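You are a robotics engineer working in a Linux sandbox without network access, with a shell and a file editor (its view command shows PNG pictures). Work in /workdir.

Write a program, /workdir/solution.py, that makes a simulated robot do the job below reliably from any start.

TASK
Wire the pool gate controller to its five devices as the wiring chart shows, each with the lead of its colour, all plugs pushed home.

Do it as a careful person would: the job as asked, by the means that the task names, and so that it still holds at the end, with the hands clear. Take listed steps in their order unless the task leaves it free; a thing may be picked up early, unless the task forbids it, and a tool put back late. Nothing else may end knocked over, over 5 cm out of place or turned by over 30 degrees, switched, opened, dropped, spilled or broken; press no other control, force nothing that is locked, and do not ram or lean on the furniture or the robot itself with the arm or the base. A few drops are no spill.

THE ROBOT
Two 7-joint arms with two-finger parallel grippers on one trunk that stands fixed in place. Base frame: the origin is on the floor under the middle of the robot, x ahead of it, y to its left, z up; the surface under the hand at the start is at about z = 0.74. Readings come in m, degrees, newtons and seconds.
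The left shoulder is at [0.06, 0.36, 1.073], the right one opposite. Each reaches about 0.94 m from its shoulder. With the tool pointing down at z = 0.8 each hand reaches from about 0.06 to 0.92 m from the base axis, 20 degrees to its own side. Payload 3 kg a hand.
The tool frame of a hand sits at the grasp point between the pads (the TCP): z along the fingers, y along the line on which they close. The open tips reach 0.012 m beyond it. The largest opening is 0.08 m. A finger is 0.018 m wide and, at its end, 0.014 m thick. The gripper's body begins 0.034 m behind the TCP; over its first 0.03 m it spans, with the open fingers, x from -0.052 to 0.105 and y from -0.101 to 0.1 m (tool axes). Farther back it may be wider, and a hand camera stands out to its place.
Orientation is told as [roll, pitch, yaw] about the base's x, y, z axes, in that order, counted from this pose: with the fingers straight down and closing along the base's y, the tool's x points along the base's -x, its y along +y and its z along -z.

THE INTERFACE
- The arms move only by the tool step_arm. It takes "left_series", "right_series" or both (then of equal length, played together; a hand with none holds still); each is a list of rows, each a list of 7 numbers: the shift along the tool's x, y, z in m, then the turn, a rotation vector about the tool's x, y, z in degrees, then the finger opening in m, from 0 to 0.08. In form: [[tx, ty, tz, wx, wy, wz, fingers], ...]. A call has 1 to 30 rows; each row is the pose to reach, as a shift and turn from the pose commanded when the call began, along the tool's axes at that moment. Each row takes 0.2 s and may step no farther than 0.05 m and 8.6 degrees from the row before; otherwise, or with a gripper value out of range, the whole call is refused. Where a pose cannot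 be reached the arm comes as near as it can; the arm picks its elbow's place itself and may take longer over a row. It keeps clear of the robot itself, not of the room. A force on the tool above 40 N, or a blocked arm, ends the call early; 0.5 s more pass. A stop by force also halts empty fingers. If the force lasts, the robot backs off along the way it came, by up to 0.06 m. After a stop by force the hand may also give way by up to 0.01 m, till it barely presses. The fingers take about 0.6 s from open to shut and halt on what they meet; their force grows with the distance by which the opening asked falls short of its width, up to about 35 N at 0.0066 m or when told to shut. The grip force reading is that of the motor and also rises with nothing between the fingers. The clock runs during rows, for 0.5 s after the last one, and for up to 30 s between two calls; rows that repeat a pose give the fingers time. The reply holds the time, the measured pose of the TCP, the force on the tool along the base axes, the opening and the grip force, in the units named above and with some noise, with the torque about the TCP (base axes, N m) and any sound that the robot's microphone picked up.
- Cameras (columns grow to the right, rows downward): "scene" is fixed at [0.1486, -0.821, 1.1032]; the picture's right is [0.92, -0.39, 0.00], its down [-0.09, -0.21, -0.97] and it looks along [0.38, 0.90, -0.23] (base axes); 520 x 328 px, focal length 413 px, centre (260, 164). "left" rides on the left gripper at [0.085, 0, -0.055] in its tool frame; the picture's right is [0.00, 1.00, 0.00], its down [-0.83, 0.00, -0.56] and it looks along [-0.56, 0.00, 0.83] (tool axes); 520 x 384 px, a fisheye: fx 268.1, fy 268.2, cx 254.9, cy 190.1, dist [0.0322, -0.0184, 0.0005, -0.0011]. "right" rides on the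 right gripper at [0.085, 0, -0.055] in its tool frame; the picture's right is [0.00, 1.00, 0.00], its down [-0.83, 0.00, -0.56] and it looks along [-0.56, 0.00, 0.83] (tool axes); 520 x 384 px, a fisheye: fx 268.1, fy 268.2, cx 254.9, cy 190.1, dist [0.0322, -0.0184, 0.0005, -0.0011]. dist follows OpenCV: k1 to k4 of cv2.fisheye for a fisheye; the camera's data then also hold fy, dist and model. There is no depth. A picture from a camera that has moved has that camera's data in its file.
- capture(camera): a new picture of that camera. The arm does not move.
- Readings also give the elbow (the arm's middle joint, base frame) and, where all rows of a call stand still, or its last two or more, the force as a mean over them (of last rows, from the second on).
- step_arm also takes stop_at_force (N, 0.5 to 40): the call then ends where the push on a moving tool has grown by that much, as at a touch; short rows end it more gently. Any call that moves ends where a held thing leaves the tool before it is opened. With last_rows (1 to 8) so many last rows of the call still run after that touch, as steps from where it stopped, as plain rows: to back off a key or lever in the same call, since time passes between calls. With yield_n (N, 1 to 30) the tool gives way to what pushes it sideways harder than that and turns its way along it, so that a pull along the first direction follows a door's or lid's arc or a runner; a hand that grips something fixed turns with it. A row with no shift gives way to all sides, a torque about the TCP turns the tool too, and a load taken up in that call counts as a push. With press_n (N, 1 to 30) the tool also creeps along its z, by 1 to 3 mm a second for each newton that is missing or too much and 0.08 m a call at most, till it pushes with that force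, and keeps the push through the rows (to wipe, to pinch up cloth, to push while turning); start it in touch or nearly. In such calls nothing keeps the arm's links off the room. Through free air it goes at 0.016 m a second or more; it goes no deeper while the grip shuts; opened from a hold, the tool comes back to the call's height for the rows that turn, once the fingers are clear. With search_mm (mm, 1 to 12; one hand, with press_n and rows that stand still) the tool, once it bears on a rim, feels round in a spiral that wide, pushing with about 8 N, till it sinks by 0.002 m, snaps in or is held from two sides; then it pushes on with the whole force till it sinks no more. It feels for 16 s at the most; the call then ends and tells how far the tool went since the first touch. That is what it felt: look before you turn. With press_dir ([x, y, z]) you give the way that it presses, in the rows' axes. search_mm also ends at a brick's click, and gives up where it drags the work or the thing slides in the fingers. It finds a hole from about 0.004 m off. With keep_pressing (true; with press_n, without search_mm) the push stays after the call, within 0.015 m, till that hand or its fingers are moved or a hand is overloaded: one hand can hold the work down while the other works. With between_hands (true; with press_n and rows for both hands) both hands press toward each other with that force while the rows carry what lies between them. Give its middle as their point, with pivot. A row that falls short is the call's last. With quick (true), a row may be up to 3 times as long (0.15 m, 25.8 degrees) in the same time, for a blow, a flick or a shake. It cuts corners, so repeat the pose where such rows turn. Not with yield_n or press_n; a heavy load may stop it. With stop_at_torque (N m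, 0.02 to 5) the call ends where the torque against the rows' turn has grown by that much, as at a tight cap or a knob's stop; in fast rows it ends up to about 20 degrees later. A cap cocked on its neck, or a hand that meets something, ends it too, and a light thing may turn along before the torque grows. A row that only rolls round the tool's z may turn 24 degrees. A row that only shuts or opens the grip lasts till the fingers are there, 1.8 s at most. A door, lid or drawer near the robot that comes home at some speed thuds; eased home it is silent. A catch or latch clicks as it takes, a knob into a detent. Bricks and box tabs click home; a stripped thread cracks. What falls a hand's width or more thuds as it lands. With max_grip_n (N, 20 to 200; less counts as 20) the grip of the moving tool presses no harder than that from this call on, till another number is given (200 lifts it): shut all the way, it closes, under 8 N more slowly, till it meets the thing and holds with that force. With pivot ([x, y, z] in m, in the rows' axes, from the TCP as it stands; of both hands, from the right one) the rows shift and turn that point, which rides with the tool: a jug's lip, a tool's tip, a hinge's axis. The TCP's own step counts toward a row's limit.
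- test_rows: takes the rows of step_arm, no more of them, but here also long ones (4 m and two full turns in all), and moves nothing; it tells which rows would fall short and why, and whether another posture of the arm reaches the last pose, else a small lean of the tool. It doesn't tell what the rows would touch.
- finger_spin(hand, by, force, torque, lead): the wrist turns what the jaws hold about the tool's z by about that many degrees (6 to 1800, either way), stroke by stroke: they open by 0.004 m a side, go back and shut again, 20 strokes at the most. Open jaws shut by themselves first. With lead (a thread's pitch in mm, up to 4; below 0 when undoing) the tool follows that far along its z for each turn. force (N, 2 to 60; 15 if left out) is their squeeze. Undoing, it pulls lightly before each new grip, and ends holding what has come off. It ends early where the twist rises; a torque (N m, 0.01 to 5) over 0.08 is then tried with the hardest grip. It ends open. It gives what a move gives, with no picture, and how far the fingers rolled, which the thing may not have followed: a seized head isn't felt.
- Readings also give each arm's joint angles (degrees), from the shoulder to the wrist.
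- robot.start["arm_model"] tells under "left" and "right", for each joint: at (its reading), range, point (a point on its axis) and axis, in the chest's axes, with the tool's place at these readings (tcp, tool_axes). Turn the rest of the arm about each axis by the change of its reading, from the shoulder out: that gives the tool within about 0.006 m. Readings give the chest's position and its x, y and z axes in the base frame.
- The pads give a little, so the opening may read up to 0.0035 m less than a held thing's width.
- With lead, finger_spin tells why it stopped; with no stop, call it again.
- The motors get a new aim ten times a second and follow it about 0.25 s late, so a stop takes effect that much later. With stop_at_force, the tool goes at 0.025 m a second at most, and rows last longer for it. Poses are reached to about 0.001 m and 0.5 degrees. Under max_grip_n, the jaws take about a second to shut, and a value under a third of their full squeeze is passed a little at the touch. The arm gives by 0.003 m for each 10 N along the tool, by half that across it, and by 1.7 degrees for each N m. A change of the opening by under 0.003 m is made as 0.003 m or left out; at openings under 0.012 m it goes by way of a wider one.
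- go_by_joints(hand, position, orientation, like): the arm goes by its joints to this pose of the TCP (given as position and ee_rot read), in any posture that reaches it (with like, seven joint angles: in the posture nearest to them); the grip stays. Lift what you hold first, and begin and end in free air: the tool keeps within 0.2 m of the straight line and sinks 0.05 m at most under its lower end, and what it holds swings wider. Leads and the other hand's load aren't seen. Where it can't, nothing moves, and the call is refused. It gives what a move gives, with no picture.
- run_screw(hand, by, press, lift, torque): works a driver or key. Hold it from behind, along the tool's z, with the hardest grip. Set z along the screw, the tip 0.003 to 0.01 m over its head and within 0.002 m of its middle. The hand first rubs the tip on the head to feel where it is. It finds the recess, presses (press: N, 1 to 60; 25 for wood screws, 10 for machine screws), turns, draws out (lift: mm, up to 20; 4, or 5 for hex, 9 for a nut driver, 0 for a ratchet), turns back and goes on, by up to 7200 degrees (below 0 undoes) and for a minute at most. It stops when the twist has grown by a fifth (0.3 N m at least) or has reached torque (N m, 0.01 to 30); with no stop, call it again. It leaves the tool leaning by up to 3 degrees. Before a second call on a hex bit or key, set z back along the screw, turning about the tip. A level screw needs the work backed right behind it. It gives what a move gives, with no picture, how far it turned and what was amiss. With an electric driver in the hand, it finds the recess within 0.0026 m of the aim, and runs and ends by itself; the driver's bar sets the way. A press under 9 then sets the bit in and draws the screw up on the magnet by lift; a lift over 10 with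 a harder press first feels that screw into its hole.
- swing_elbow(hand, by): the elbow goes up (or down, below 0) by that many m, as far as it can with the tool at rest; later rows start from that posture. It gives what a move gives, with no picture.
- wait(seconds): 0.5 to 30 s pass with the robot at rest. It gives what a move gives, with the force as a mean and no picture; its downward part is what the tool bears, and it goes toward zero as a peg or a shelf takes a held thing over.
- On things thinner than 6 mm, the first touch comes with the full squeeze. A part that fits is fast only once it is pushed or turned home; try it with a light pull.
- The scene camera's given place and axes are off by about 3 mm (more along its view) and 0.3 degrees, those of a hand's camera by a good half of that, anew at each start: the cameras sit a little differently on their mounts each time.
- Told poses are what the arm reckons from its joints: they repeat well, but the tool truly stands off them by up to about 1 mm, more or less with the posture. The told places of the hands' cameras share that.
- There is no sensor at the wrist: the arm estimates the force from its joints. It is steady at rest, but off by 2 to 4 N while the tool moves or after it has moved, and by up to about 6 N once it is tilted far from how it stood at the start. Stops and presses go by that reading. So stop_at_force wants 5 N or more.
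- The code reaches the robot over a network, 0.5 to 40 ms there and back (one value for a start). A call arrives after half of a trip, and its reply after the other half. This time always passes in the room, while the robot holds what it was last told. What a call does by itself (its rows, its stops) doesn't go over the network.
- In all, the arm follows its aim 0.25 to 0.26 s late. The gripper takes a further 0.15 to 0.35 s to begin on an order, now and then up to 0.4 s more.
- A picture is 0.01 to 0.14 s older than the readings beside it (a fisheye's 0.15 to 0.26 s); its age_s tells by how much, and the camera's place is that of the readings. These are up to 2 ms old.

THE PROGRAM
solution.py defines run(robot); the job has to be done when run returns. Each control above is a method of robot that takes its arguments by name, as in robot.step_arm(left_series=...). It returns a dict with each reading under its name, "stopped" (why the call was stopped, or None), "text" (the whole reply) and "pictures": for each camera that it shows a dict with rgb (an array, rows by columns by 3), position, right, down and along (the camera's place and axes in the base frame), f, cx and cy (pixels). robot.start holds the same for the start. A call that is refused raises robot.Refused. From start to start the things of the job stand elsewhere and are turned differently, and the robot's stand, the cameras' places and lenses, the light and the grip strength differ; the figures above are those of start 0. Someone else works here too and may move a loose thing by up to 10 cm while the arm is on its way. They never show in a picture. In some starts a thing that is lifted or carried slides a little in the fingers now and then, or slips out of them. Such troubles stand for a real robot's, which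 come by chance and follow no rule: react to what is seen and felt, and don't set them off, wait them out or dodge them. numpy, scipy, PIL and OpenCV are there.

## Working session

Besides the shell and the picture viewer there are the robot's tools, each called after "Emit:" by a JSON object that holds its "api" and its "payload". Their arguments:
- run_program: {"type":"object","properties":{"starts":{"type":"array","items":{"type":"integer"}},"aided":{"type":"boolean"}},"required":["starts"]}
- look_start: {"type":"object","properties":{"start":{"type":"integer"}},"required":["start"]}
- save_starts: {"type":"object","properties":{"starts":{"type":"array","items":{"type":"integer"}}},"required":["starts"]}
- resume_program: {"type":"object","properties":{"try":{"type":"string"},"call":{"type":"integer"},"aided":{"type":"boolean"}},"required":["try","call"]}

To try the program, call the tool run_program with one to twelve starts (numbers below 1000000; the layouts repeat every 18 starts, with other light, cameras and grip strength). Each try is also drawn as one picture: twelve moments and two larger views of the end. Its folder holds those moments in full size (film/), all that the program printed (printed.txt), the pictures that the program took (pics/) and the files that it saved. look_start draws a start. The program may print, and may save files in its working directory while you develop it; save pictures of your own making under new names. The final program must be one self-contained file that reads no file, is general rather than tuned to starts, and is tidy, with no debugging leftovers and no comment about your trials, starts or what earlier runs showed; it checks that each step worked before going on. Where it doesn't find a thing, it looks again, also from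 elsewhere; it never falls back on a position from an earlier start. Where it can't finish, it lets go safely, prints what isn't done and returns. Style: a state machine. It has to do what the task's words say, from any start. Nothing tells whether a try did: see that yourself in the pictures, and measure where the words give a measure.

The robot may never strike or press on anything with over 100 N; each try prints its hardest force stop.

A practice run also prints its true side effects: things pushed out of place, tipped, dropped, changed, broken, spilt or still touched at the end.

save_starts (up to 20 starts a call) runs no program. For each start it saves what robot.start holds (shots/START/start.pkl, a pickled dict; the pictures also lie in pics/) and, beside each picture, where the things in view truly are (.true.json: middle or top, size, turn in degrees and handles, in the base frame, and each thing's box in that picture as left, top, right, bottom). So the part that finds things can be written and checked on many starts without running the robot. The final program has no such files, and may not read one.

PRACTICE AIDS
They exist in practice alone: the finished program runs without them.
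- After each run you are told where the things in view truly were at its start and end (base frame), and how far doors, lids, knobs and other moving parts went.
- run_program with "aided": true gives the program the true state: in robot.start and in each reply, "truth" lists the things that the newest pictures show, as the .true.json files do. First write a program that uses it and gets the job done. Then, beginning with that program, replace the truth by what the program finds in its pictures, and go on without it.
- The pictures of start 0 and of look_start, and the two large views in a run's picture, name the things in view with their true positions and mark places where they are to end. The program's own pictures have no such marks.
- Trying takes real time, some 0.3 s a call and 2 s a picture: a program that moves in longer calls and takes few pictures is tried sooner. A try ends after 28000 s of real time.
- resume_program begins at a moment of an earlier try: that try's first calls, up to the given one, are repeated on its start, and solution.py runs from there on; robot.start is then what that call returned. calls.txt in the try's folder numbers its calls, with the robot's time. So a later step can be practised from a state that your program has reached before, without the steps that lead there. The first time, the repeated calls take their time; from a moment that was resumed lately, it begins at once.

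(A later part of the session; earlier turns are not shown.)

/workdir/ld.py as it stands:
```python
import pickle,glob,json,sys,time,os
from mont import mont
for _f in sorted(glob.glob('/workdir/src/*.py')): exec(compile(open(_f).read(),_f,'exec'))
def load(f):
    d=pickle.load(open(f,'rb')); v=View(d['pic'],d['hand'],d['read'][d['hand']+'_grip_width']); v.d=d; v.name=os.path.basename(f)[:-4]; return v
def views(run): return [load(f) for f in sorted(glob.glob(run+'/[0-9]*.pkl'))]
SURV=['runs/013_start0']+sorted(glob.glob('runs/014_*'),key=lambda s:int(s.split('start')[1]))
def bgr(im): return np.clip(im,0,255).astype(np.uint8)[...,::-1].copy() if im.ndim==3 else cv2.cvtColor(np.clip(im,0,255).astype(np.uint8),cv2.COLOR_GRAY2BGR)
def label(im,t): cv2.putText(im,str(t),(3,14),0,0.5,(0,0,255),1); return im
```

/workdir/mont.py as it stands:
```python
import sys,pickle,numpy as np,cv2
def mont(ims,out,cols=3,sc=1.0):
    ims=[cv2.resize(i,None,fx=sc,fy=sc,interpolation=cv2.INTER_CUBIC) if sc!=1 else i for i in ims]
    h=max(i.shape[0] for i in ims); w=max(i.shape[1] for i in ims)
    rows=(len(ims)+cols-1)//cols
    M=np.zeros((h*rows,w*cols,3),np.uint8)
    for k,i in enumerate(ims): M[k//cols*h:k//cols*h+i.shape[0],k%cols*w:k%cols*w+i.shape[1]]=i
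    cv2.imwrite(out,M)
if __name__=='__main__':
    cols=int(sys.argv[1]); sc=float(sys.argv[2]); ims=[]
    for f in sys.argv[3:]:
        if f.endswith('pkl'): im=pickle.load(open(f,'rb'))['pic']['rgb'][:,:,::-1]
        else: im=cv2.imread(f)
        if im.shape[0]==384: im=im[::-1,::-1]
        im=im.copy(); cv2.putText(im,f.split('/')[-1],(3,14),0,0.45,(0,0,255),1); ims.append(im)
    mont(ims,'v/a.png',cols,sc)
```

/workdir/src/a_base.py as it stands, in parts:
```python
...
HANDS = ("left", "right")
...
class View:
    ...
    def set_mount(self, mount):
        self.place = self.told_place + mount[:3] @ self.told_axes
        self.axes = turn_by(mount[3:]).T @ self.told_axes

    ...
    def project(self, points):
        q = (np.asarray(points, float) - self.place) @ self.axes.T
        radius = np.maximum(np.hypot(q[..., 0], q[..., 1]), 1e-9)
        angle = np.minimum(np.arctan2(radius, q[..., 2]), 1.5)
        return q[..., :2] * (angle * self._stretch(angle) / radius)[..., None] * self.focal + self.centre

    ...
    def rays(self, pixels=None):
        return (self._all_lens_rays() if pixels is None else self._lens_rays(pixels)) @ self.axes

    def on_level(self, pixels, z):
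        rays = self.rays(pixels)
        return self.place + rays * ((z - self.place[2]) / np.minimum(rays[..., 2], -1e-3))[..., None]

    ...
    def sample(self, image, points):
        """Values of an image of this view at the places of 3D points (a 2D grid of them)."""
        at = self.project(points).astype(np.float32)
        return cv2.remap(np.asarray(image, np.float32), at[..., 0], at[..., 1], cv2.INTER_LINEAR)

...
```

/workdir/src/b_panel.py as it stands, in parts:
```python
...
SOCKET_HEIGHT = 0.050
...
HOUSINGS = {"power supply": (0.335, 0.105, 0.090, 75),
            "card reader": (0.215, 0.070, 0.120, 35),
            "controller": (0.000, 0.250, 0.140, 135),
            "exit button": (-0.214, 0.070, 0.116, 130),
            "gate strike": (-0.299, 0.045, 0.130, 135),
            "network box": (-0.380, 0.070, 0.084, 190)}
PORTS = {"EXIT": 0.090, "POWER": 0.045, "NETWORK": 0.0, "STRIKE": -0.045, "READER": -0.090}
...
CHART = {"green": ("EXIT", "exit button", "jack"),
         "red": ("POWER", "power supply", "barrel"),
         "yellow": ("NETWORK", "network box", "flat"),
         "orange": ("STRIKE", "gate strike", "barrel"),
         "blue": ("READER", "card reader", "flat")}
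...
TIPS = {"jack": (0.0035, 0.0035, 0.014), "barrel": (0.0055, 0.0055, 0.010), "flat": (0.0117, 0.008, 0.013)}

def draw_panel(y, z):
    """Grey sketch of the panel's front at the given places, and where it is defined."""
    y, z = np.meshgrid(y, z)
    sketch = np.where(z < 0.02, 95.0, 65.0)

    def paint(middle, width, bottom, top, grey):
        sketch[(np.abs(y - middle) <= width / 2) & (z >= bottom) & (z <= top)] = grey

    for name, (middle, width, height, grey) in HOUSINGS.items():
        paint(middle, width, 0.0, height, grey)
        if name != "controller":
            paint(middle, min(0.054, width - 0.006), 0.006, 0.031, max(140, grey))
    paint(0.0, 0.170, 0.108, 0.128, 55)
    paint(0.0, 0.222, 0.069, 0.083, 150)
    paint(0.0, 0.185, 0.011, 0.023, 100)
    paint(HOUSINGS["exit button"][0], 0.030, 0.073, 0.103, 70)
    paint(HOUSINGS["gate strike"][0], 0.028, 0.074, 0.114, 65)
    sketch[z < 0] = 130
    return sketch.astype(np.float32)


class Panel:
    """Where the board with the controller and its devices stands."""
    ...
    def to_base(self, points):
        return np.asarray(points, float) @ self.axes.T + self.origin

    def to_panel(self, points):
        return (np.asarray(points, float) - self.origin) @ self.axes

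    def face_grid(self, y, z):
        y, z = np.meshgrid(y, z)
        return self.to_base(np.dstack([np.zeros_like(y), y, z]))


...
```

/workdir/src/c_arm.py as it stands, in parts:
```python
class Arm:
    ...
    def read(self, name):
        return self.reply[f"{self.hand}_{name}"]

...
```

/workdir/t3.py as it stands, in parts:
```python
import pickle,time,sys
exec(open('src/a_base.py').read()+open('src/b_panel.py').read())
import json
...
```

View /workdir/v/a.png

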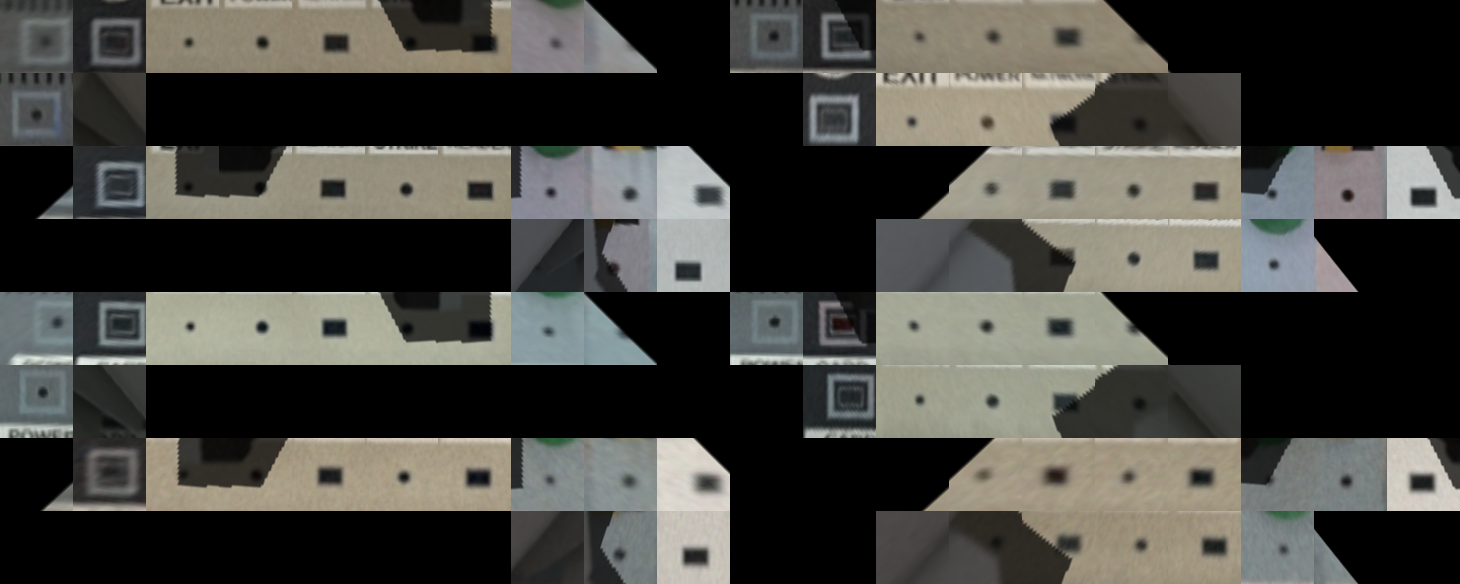

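```bash
cd /workdir; python - <<'E'
s=open('src/b_panel.py').read()
s=s.replace('''def draw_panel(y, z):''','''# Every socket by name: its place along the panel and the lead that belongs in it.
SOCKETS = {}
for _colour, (_port, _device, _) in CHART.items():
    SOCKETS[_device] = HOUSINGS[_device][0], _colour
    SOCKETS[_port] = PORTS[_port], _colour


def socket_place(name):
    return np.array([0.0, SOCKETS[name][0], SOCKET_HEIGHT])


def draw_panel(y, z):''')
s+='''

def peak(scores):
    """Column, row and height of the highest inner peak, to a fraction of a cell."""
    row, column = np.unravel_index(np.argmax(scores[1:-1, 1:-1]), np.subtract(scores.shape, 2))
    near = scores[row:row + 3, column:column + 3]
    offsets = [np.clip((a - c) / min(2 * (a - 2 * b + c), -1e-9), -1, 1) for a, b, c in (near[1], near[:, 1])]
    return column + 1 + offsets[0], row + 1 + offsets[1], near[1, 1]


def sight_socket(view, panel, name, reach):
    """Pixel at which a view shows an empty socket, or None."""
    pitch, (_, middle, level) = 0.0005, socket_place(name)
    kind = CHART[SOCKETS[name][1]][2]
    half = 32 if name == "card reader" else 21 if kind == "flat" else 15
    y, z = np.abs(np.meshgrid(*[pitch * np.arange(-half, half + 1)] * 2))
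    width, height, _ = np.add(TIPS[kind], 0.001) / 2
    if name == "card reader":
        shape = np.abs(np.maximum(y, z) - 0.0118) < 0.0016
    else:
        shape = (y > width) | (z > height) if kind == "flat" else np.hypot(y, z) > width
    steps = pitch * np.arange(-half - round(reach / pitch), half + round(reach / pitch) + 1)
    grid = panel.face_grid(middle + steps, level + steps)
    sight = panel.to_panel(view.place) - socket_place(name)
    if np.linalg.norm(sight) > min(0.4, -sight[0] / 0.42):
        return None
    grey, free = np.moveaxis(view.sample(np.dstack([view.grey(), view.free()]), grid), -1, 0)
    template = cv2.GaussianBlur(shape.astype(np.float32), (0, 0), 1.6)
    scores = cv2.matchTemplate(np.ascontiguousarray(grey), template, cv2.TM_CCOEFF_NORMED)
    column, row, score = peak(scores)
    if score < 0.7 or free[int(row):int(row) + 2 * half, int(column):int(column) + 2 * half].mean() < 0.9:
        return None
    return view.project(panel.to_base([0.0, middle + steps[half] + pitch * column, level + steps[half] + pitch * row]))


def calibrate(views, panel):
    """Fit the panel's place and both cameras' mounts to the sockets seen in the views.

    Returns the panel, the mounts and the number of sightings that agree with them.
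    """
    spread = np.array([0.002, 0.002, 0.003, 0.2, 0.2, 0.2] * 2)

    def unpack(values):
        mounts = dict(zip(HANDS, (values[4:] * spread).reshape(2, 6)))
        for view in views:
            view.set_mount(mounts[view.hand])
        return Panel(*values[:3] / 1000, values[3]), mounts

    def misses(values):
        trial, _ = unpack(values)
        return np.array([view.project(trial.to_base(socket_place(name))) - pixel for view, name, pixel in sightings])

    values = np.r_[panel.origin * 1000, panel.yaw, np.zeros(12)]
    for reach in (0.012, 0.004):
        panel, mounts = unpack(values)
        sightings = [(view, name, sight_socket(view, panel, name, reach)) for view in views for name in SOCKETS]
        sightings = [sighting for sighting in sightings if sighting[2] is not None]
        if len(sightings) < 8:
            return panel, mounts, 0
        values = least_squares(lambda v: np.r_[misses(v).ravel() / 0.5, v[4:]], values, loss="soft_l1", f_scale=1.5).x
    return *unpack(values), int((np.linalg.norm(misses(values), axis=1) < 1.5).sum())
'''
open('src/b_panel.py','w').write(s)
E
cat > t7.py <<'E'
from ld import *
PP=pickle.load(open('pp.pkl','rb'))
res={n:[] for n in SOCKETS}; CAL={}
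for r in SURV:
    V=views(r)[2:]; t=time.time(); P,M,n=calibrate(V,Panel(*PP[r])); t=time.time()-t
    e=[]
    for v in V:
        for name in SOCKETS:
            px=sight_socket(v,P,name,0.004)
            if px is None: continue
            o=P.to_panel(v.place); d=v.rays(px)@P.axes; q=o-d*o[0]/d[0]-socket_place(name); res[name].append(q[1:]); e.append(np.linalg.norm(px-v.project(P.to_base(socket_place(name)))))
    CAL[r]=((*P.origin,P.yaw),M)
    print(r[-8:],P.origin.round(4),round(P.yaw,2),n,len(e),'rms',np.sqrt(np.mean(np.square(e))).round(2),*[np.r_[m[:3]*1000,m[3:]].round(1) for m in M.values()],round(t,1))
for n,q in res.items(): print(n,len(q),(np.median(q,0)*1000).round(2),(np.std(q,0)*1000).round(2))
pickle.dump(CAL,open('cal.pkl','wb'))
E
python t7.py
```

```text
3_start0 [0.6066 0.0501 0.7347] 0.01 23 29 rms 1.31 [ 3.6 -0.7  3.4 -0.   0.2  0.3] [ 2.5 -0.5  0.2  0.1 -0.1  0. ] 0.6
4_start1 [0.7553 0.0014 0.7349] 0.08 24 29 rms 1.2 [ 1.6 -1.8  3.   0.1  0.1  0. ] [ 3.1  0.   1.5  0.1 -0.5  0.1] 0.4
4_start2 [7.061e-01 3.000e-04 7.347e-01] 0.14 24 29 rms 1.17 [ 2.  -1.5  0.2  0.1  0.1  0. ] [-0.1 -0.9  1.   0.1 -0.3 -0.1] 0.4
4_start3 [0.7559 0.0516 0.7367] 0.1 23 29 rms 1.21 [ 0.2 -1.3  3.2  0.1  0.1  0.1] [ 3.2  1.9  2.7  0.  -0.4  0.2] 0.4
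4_start4 [0.7078 0.0011 0.7337] 0.06 23 30 rms 1.18 [ 0.8 -2.2  4.3  0.   0.  -0. ] [-1.2 -0.5  6.5 -0.  -0.2  0. ] 0.4
4_start5 [0.6052 0.0516 0.7369] 0.18 24 30 rms 1.2 [ 1.2  0.6  5.5 -0.  -0.1 -0.1] [ 0.7  0.8 -1.5  0.1 -0.3  0. ] 0.3
4_start6 [0.6565 0.1518 0.7352] 0.1 23 29 rms 1.14 [ 4.2 -0.9  3.6 -0.1 -0.1  0. ] [ 2.4 -1.4  2.5  0.2 -0.5  0.3] 0.3
4_start7 [0.7067 0.1511 0.7354] 0.09 24 29 rms 1.22 [ 1.6 -1.2  5.8  0.   0.   0.1] [ 2.2 -1.   3.2  0.2 -0.5 -0.1] 0.3
4_start9 [0.7559 0.0517 0.7365] 0.12 23 29 rms 1.16 [-0.2  0.   6.3 -0.   0.1 -0.1] [ 3.2 -0.5  0.6  0.1 -0.4  0. ] 0.3
_start10 [0.6577 0.0503 0.7334] 0.08 25 29 rms 1.12 [ 2.6 -1.   7.1 -0.   0.1 -0.1] [ 1.3 -0.3  2.8  0.1 -0.4 -0. ] 0.3
_start11 [0.8073 0.1006 0.7328] 0.08 26 29 rms 1.17 [ 3.8 -1.9 10.7  0.1  0.  -0.3] [ 2.3 -1.9  2.4  0.1 -0.3  0.1] 0.3
_start12 [ 0.6564 -0.049   0.7348] 0.15 24 29 rms 1.25 [ 1.7 -0.1  2.6  0.  -0.1 -0.3] [ 0.4 -2.1  5.1  0.2 -0.5  0.1] 0.3
_start26 [ 0.7065 -0.0495  0.7342] 0.16 24 29 rms 1.21 [ 3.8 -0.6  4.9 -0.  -0.  -0.1] [ 1.9 -2.7  0.2  0.2 -0.1 -0. ] 0.4
exit button 39 [0.74 0.14] [1.14 0.33]
EXIT 39 [-0.22 -0.08] [0.18 0.21]
power supply 39 [ 0.28 -0.03] [0.26 0.24]
POWER 39 [-0.26 -0.05] [0.18 0.22]
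network box 26 [ 2.69 -0.58] [0.36 0.37]
NETWORK 53 [-0.31 -0.03] [0.39 0.23]
gate strike 27 [ 1.84 -0.04] [2.18 0.26]
STRIKE 39 [-0.78  0.21] [0.78 0.45]
card reader 39 [-0.01  0.11] [0.31 0.27]
READER 39 [-1.38  0.16] [1.05 0.37]
```

```bash
cd /workdir; cat > t8.py <<'E'
from ld import *
CAL=pickle.load(open('cal.pkl','rb'))
names=list(SOCKETS); data=[]
for r in SURV:
    V=views(r)[2:]; P=Panel(*CAL[r][0])
    for v in V: v.set_mount(CAL[r][1][v.hand])
    S=[(v,k,sight_socket(v,P,n,0.008)) for v in V for k,n in enumerate(names)]
    data.append((V,[s for s in S if s[2] is not None],np.r_[P.origin*1000,0,np.zeros(12)]))
spread=np.array([0.002,0.002,0.003,0.2,0.2,0.2]*2)
def res(x,show=False):
    off=x[:30].reshape(10,3)/1000; out=[x[:30]/20, x[3*names.index('NETWORK'):][:3]*10]
    for i,(V,S,_) in enumerate(data):
        v=x[30+16*i:46+16*i]; M=dict(zip(HANDS,(v[4:]*spread).reshape(2,6))); P=Panel(*v[:3]/1000,v[3])
        for w in V: w.set_mount(M[w.hand])
        e=np.array([w.project(P.to_base(socket_place(names[k])+off[k]))-px for w,k,px in S])
        out+=[e.ravel()/0.4,v[4:],[v[3]*5]]
        if show: print(SURV[i][-7:],v[:4].round(2),v[4:].round(1),np.sqrt((e**2).sum(1).mean()).round(2))
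        if show and i==0:
            for (w,k,px),q in zip(S,e): print('   ',w.name,names[k],px.round(),q.round(2))
    return np.concatenate(out)
x=least_squares(res,np.concatenate([np.zeros(30)]+[d[2] for d in data]),loss='soft_l1',f_scale=2,max_nfev=12).x
res(x,True)
for n,o in zip(names,x[:30].reshape(10,3)): print(n,o.round(2))
E
time python t8.py
```

```text
_start0 [ 6.0529e+02  4.9680e+01  7.3823e+02 -6.0000e-02] [ 1.3  0.2 -0.  -0.2  0.9  1.8  0.4  0.3 -0.4  0.2  1.1 -0.2] 0.32
    013 exit button [ 36. 241.] [-0.23  0.34]
    013 EXIT [295. 252.] [-0.14  0.32]
    013 power supply [485. 236.] [-0.18  0.06]
    013 POWER [247. 252.] [-0.07  0.35]
    013 NETWORK [200. 252.] [-0.09  0.44]
    013 card reader [410. 245.] [-0.17  0.26]
    016 EXIT [ 66. 246.] [ 0.15 -0.26]
    016 power supply [290. 254.] [-0.1  -0.47]
    016 POWER [ 40. 243.] [ 0.18 -0.32]
    016 NETWORK [ 18. 240.] [ 0.18 -0.17]
    019 power supply [417. 228.] [-0.09 -0.42]
    022 EXIT [426. 198.] [ 0.25 -0.05]
    022 POWER [437. 245.] [ 0.26 -0.24]
    022 card reader [376.  63.] [0.23 0.13]
    027 exit button [101. 246.] [-0.06 -0.3 ]
    027 NETWORK [307. 253.] [ 0.25 -0.31]
    027 gate strike [ 44. 240.] [-0.11 -0.27]
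    027 STRIKE [259. 253.] [-0.02 -0.26]
    027 card reader [474. 241.] [ 0.24 -0.27]
    027 READER [212. 253.] [ 0.  -0.2]
    030 network box [176. 249.] [-0.28  0.22]
    030 NETWORK [492. 235.] [0.01 0.1 ]
    030 gate strike [259. 250.] [-0.22  0.21]
    030 STRIKE [470. 238.] [-0.    0.13]
    030 READER [443. 241.] [-0.    0.14]
    033 network box [ 95. 183.] [-0.32  0.1 ]
    036 exit button [129.  70.] [0.19 0.09]
    036 STRIKE [ 71. 246.] [0.22 0.33]
    036 READER [ 82. 200.] [0.23 0.23]
_start1 [ 7.5388e+02  9.9000e-01  7.3829e+02 -2.0000e-02] [ 0.3 -0.3 -0.1  0.5  0.7  0.3  0.7  0.4  0.1 -0.1 -0.6  0.2] 0.14
_start2 [ 7.0474e+02 -1.2000e-01  7.3815e+02  5.0000e-02] [ 0.5 -0.1 -1.1  0.5  0.7  0.3 -0.9  0.  -0.1  0.4  0.3 -0.7] 0.19
_start3 [ 7.5447e+02  5.1180e+01  7.4009e+02 -1.0000e-02] [-0.3 -0.  -0.1  0.6  0.4  0.6  0.9  1.2  0.5 -0.6 -0.3  0.8] 0.16
_start4 [7.0642e+02 5.8000e-01 7.3781e+02 1.0000e-02] [-0.2 -0.4  0.1  0.1  0.3 -0.1 -1.2  0.6  1.4 -0.1 -0.  -0.2] 0.17
_start5 [6.0380e+02 5.1180e+01 7.4029e+02 6.0000e-02] [ 0.2  0.9  0.7 -0.  -0.3 -0.4 -0.5  0.8 -0.9 -0.  -0.  -0.1] 0.16
_start6 [ 6.5500e+02  1.5129e+02  7.3878e+02 -1.0000e-02] [ 1.7  0.1  0.  -0.2 -0.4  0.4  0.5 -0.3  0.4  0.4 -0.8  1.4] 0.14
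_start7 [ 7.0528e+02  1.5070e+02  7.3875e+02 -2.0000e-02] [ 0.4 -0.1  0.8  0.3  0.   0.7  0.3 -0.2  0.7  0.4 -0.6 -0.4] 0.2
_start9 [7.5446e+02 5.1280e+01 7.4016e+02 2.0000e-02] [-0.6  0.6  0.9  0.1  0.6 -0.3  0.9  0.1 -0.3  0.  -0.4  0.1] 0.13
start10 [ 6.5614e+02  4.9900e+01  7.3692e+02 -3.0000e-02] [ 0.8  0.   1.2 -0.2  0.5 -0.  -0.2  0.2  0.5 -0.2 -0.3 -0.3] 0.16
start11 [ 8.0582e+02  1.0014e+02  7.3642e+02 -3.0000e-02] [ 1.4 -0.3  2.4  0.6  0.4 -1.1  0.3 -0.6  0.4  0.1  0.3  0.6] 0.18
start12 [ 6.5502e+02 -4.9350e+01  7.3802e+02  4.0000e-02] [ 0.5  0.5 -0.2  0.4 -0.6 -1.1 -0.8 -0.8  1.4  0.4 -0.7  0.3] 0.16
start26 [ 7.0509e+02 -4.9970e+01  7.3777e+02  6.0000e-02] [ 1.5  0.2  0.5 -0.  -0.1 -0.3  0.1 -0.9 -0.4  0.3  1.  -0.3] 0.15
exit button [ 0.15  3.03 -0.08]
EXIT [-0.18 -0.55  0.19]
power supply [-0.32 -0.48  0.27]
POWER [-0.14 -0.55  0.2 ]
network box [-0.18  4.2   0.23]
NETWORK [-0.02 -0.47  0.05]
gate strike [-0.23  3.24  0.31]
STRIKE [-0.22 -0.69  0.26]
card reader [-0.06 -0.5   0.17]
READER [-0.29 -0.71  0.27]
real	0m10.571s
user	0m11.523s
sys	0m0.096s
```

```bash
cd /workdir; sed -i 's/(-0.214, 0.070/(-0.210, 0.070/; s/(-0.299, 0.045/(-0.295, 0.045/; s/(-0.380, 0.070/(-0.375, 0.070/' src/b_panel.py; python t7.py | cut -c1-150 | tail -14; cat > t9.py <<'E'
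from ld import *
CAL=pickle.load(open('cal.pkl','rb'))
pts={c:[] for c in CHART}; im=np.full((700,1400,3),255,np.uint8)
col=dict(green=(0,160,0),red=(0,0,255),yellow=(0,200,220),orange=(0,120,255),blue=(255,0,0))
T=[]
for r in SURV:
    V=views(r)[2:]; P=Panel(*CAL[r][0])
    for v in V:
        v.set_mount(CAL[r][1][v.hand]); q=P.to_panel(v.on_level(None,0.74)); m=v.free()&(q[...,0]<-0.005)&(q[...,0]>-0.26)&(abs(q[...,1])<0.55)
        t=np.median(v.rgb[m],0); T.append(t); f=np.log((v.rgb+4.)/(t+4))
        a=f[...,0]-f[...,1]; b=(f[...,0]+f[...,1])/2-f[...,2]
        for x,y in zip(a[m][::10],b[m][::10]): im[np.clip(int(450-y*200),0,699),np.clip(int(250+x*200),0,699)]=0
        for th in v.d['truth']:
            if 'plug' in th['name']:
                u=v.project(np.array(th['centre'])).round().astype(int)
                if 0<=u[0]<520 and 0<=u[1]<384 and v.free()[u[1],u[0]]:
                    c=th['name'].split()[0]; x,y=a[u[1],u[0]],b[u[1],u[0]]; pts[c].append((x,y,f[u[1],u[0]].mean()))
                    cv2.circle(im,(int(950+x*200),int(450-y*200)),2,col[c],-1)
for c,p in pts.items():
    p=np.array(p); h=np.degrees(np.arctan2(p[:,1],p[:,0])); print(c,len(p),np.median(p,0).round(2),np.percentile(h,[1,5,50,95,99]).round(),np.percentile(np.hypot(p[:,0],p[:,1]),[1,5,50,95]).round(2))
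print(np.percentile(T,[0,50,100],axis=0))
cv2.imwrite('v/a.png',im)
E
python t9.py
```

```text
_start10 [0.6557 0.0492 0.7378] -0.03 29 29 rms 0.17 [ 1.6  0.2  3.  -0.1  0.1 -0. ] [-0.4  0.4  1.1 -0.1 -0.  -0. ] 0.3
_start11 [0.8054 0.0995 0.7374] -0.03 29 29 rms 0.2 [ 2.7 -0.6  6.4  0.1  0.1 -0.2] [ 0.7 -1.1  0.5 -0.   0.1  0.1] 0.4
_start12 [ 0.6546 -0.05    0.7389] 0.04 29 29 rms 0.15 [ 0.8  1.  -1.2  0.  -0.1 -0.2] [-1.5 -1.5  3.6  0.  -0.1  0.1] 0.3
_start26 [ 0.7047 -0.0506  0.7386] 0.06 29 29 rms 0.15 [ 2.9  0.6  0.7 -0.  -0.  -0.1] [ 0.2 -1.8 -1.5  0.   0.2 -0. ] 0.3
exit button 39 [0.05 0.02] [0.19 0.21]
EXIT 39 [-0.03 -0.01] [0.1  0.17]
power supply 39 [0.06 0.  ] [0.21 0.2 ]
POWER 39 [0.03 0.05] [0.14 0.19]
network box 26 [-0.01  0.02] [0.14 0.21]
NETWORK 53 [0.06 0.02] [0.15 0.17]
gate strike 27 [-0.03 -0.  ] [0.19 0.17]
STRIKE 39 [ 0.02 -0.01] [0.14 0.17]
card reader 39 [-0.09  0.07] [0.26 0.22]
READER 39 [ 0.04 -0.07] [0.12 0.16]
green 71 [-0.49  0.14 -0.41] [158. 159. 163. 166. 167.] [0.34 0.35 0.52 0.71]
red 99 [ 0.99  0.55 -0.52] [25. 27. 30. 32. 33.] [0.79 0.88 1.15 1.36]
yellow 89 [ 0.18  0.91 -0.05] [76. 76. 79. 81. 81.] [0.56 0.63 0.93 1.19]
orange 100 [ 0.56  0.87 -0.24] [48. 50. 56. 60. 61.] [0.67 0.73 1.03 1.29]
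blue 103 [-0.37 -0.64 -0.33] [-124. -123. -120. -114. -114.] [0.47 0.49 0.73 0.94]
[[103. 107. 100.]
 [125. 129. 125.]
 [153. 156. 154.]]
```

View /workdir/v/a.png

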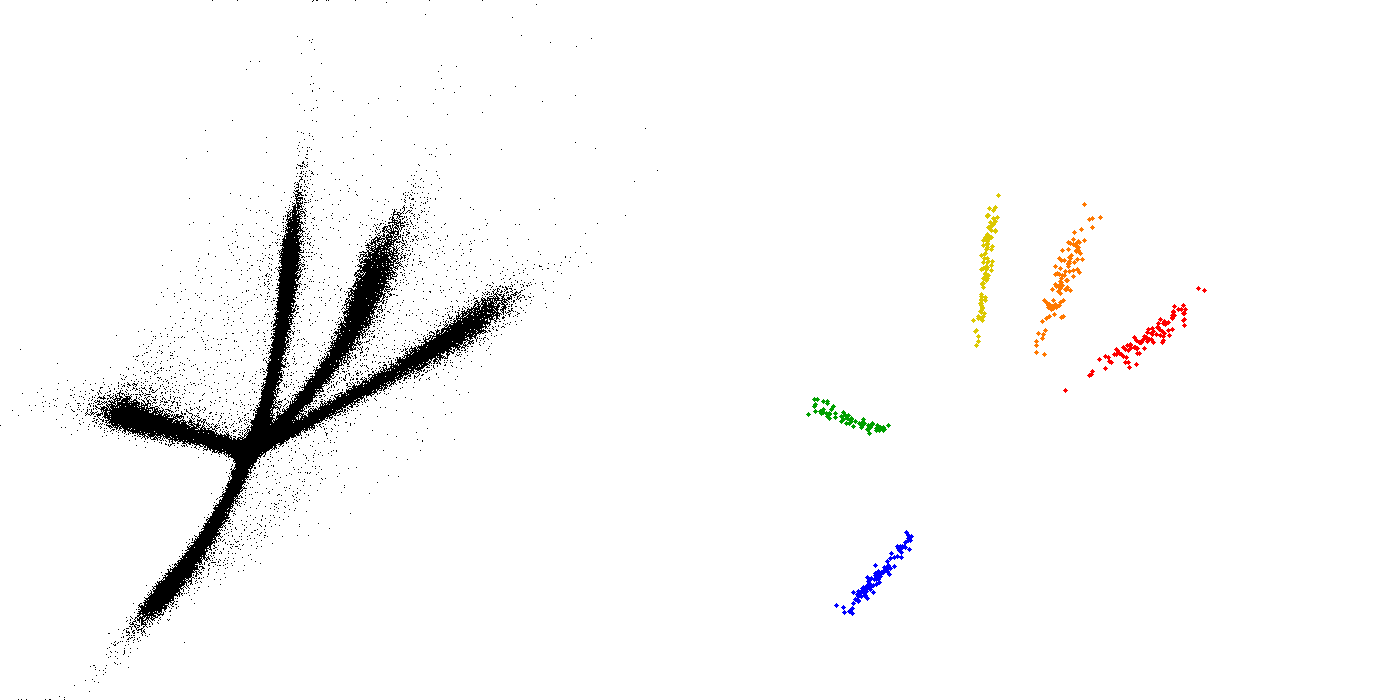

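```bash
cd /workdir; ls runs/009_start0/*.pkl runs/008_start11/*.pkl runs/006_start0/*.pkl; python - <<'E'
import pickle,glob,cv2
from mont import mont
ims=[]
for f in sorted(glob.glob('runs/009_start0/*.pkl'))[:8]+sorted(glob.glob('runs/006_start0/*.pkl'))[:4]:
    im=pickle.load(open(f,'rb'))['pic']['rgb'][0:260,130:380,::-1].copy(); cv2.putText(im,f[5:],(2,250),0,0.4,(0,0,255)); ims.append(im)
mont(ims,'v/a.png',4,1.5)
E
```

```text
runs/006_start0/p0.pkl
runs/006_start0/p1.pkl
runs/006_start0/p2.pkl
runs/006_start0/p3.pkl
runs/006_start0/p4.pkl
runs/006_start0/p5.pkl
runs/006_start0/p6.pkl
runs/006_start0/p7.pkl
runs/006_start0/p8.pkl
runs/006_start0/q3.pkl
runs/006_start0/q4.pkl
runs/006_start0/q5.pkl
runs/006_start0/q6.pkl
runs/006_start0/q7.pkl
runs/006_start0/q8.pkl
runs/006_start0/s.pkl
runs/009_start0/a0.pkl
runs/009_start0/a1.pkl
runs/009_start0/a2.pkl
runs/009_start0/a3.pkl
runs/009_start0/a4.pkl
runs/009_start0/a5.pkl
runs/009_start0/a6.pklls: cannot access 'runs/008_start11/*.pkl': No such file or directory
```

View /workdir/v/a.png

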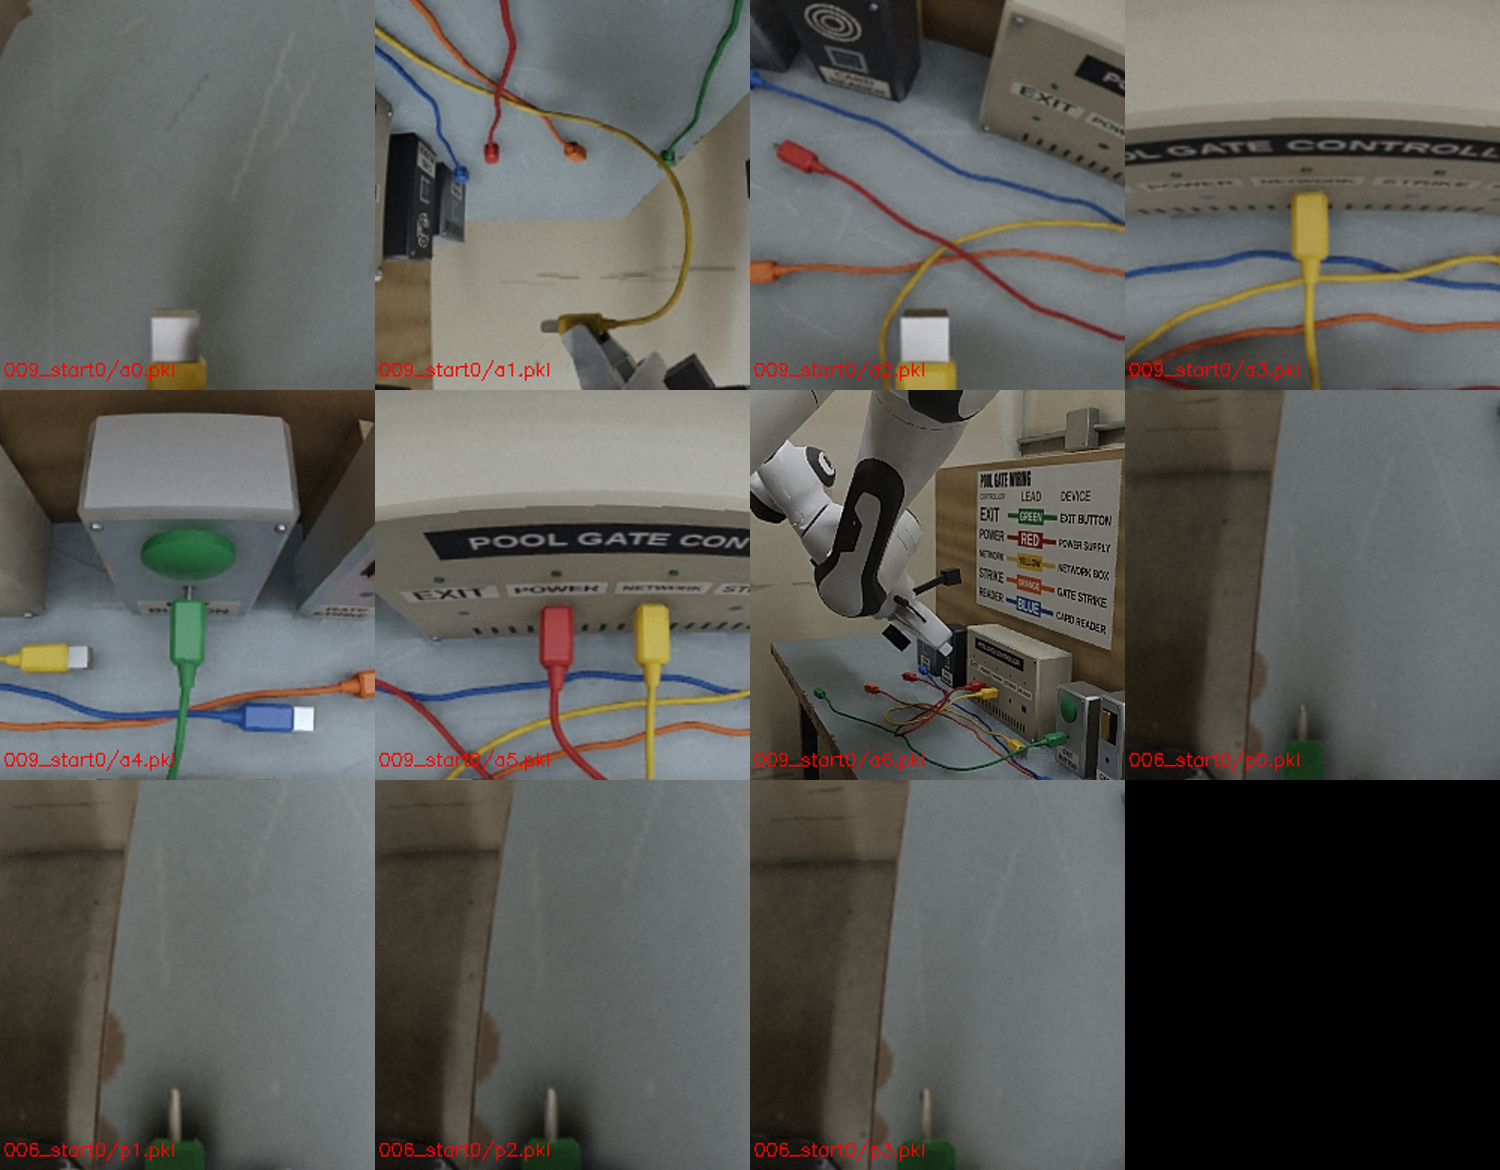

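```bash
cd /workdir; python - <<'E'
import pickle,glob,cv2
from mont import mont
ims=[]
for f in ['runs/009_start0/a0.pkl','runs/009_start0/a2.pkl','runs/006_start0/p1.pkl']:
    im=pickle.load(open(f,'rb'))['pic']['rgb'][184:384,175:335,::-1].copy(); ims.append(im)
mont(ims,'v/a.png',3,3)
E
```

```text
(no output)
```

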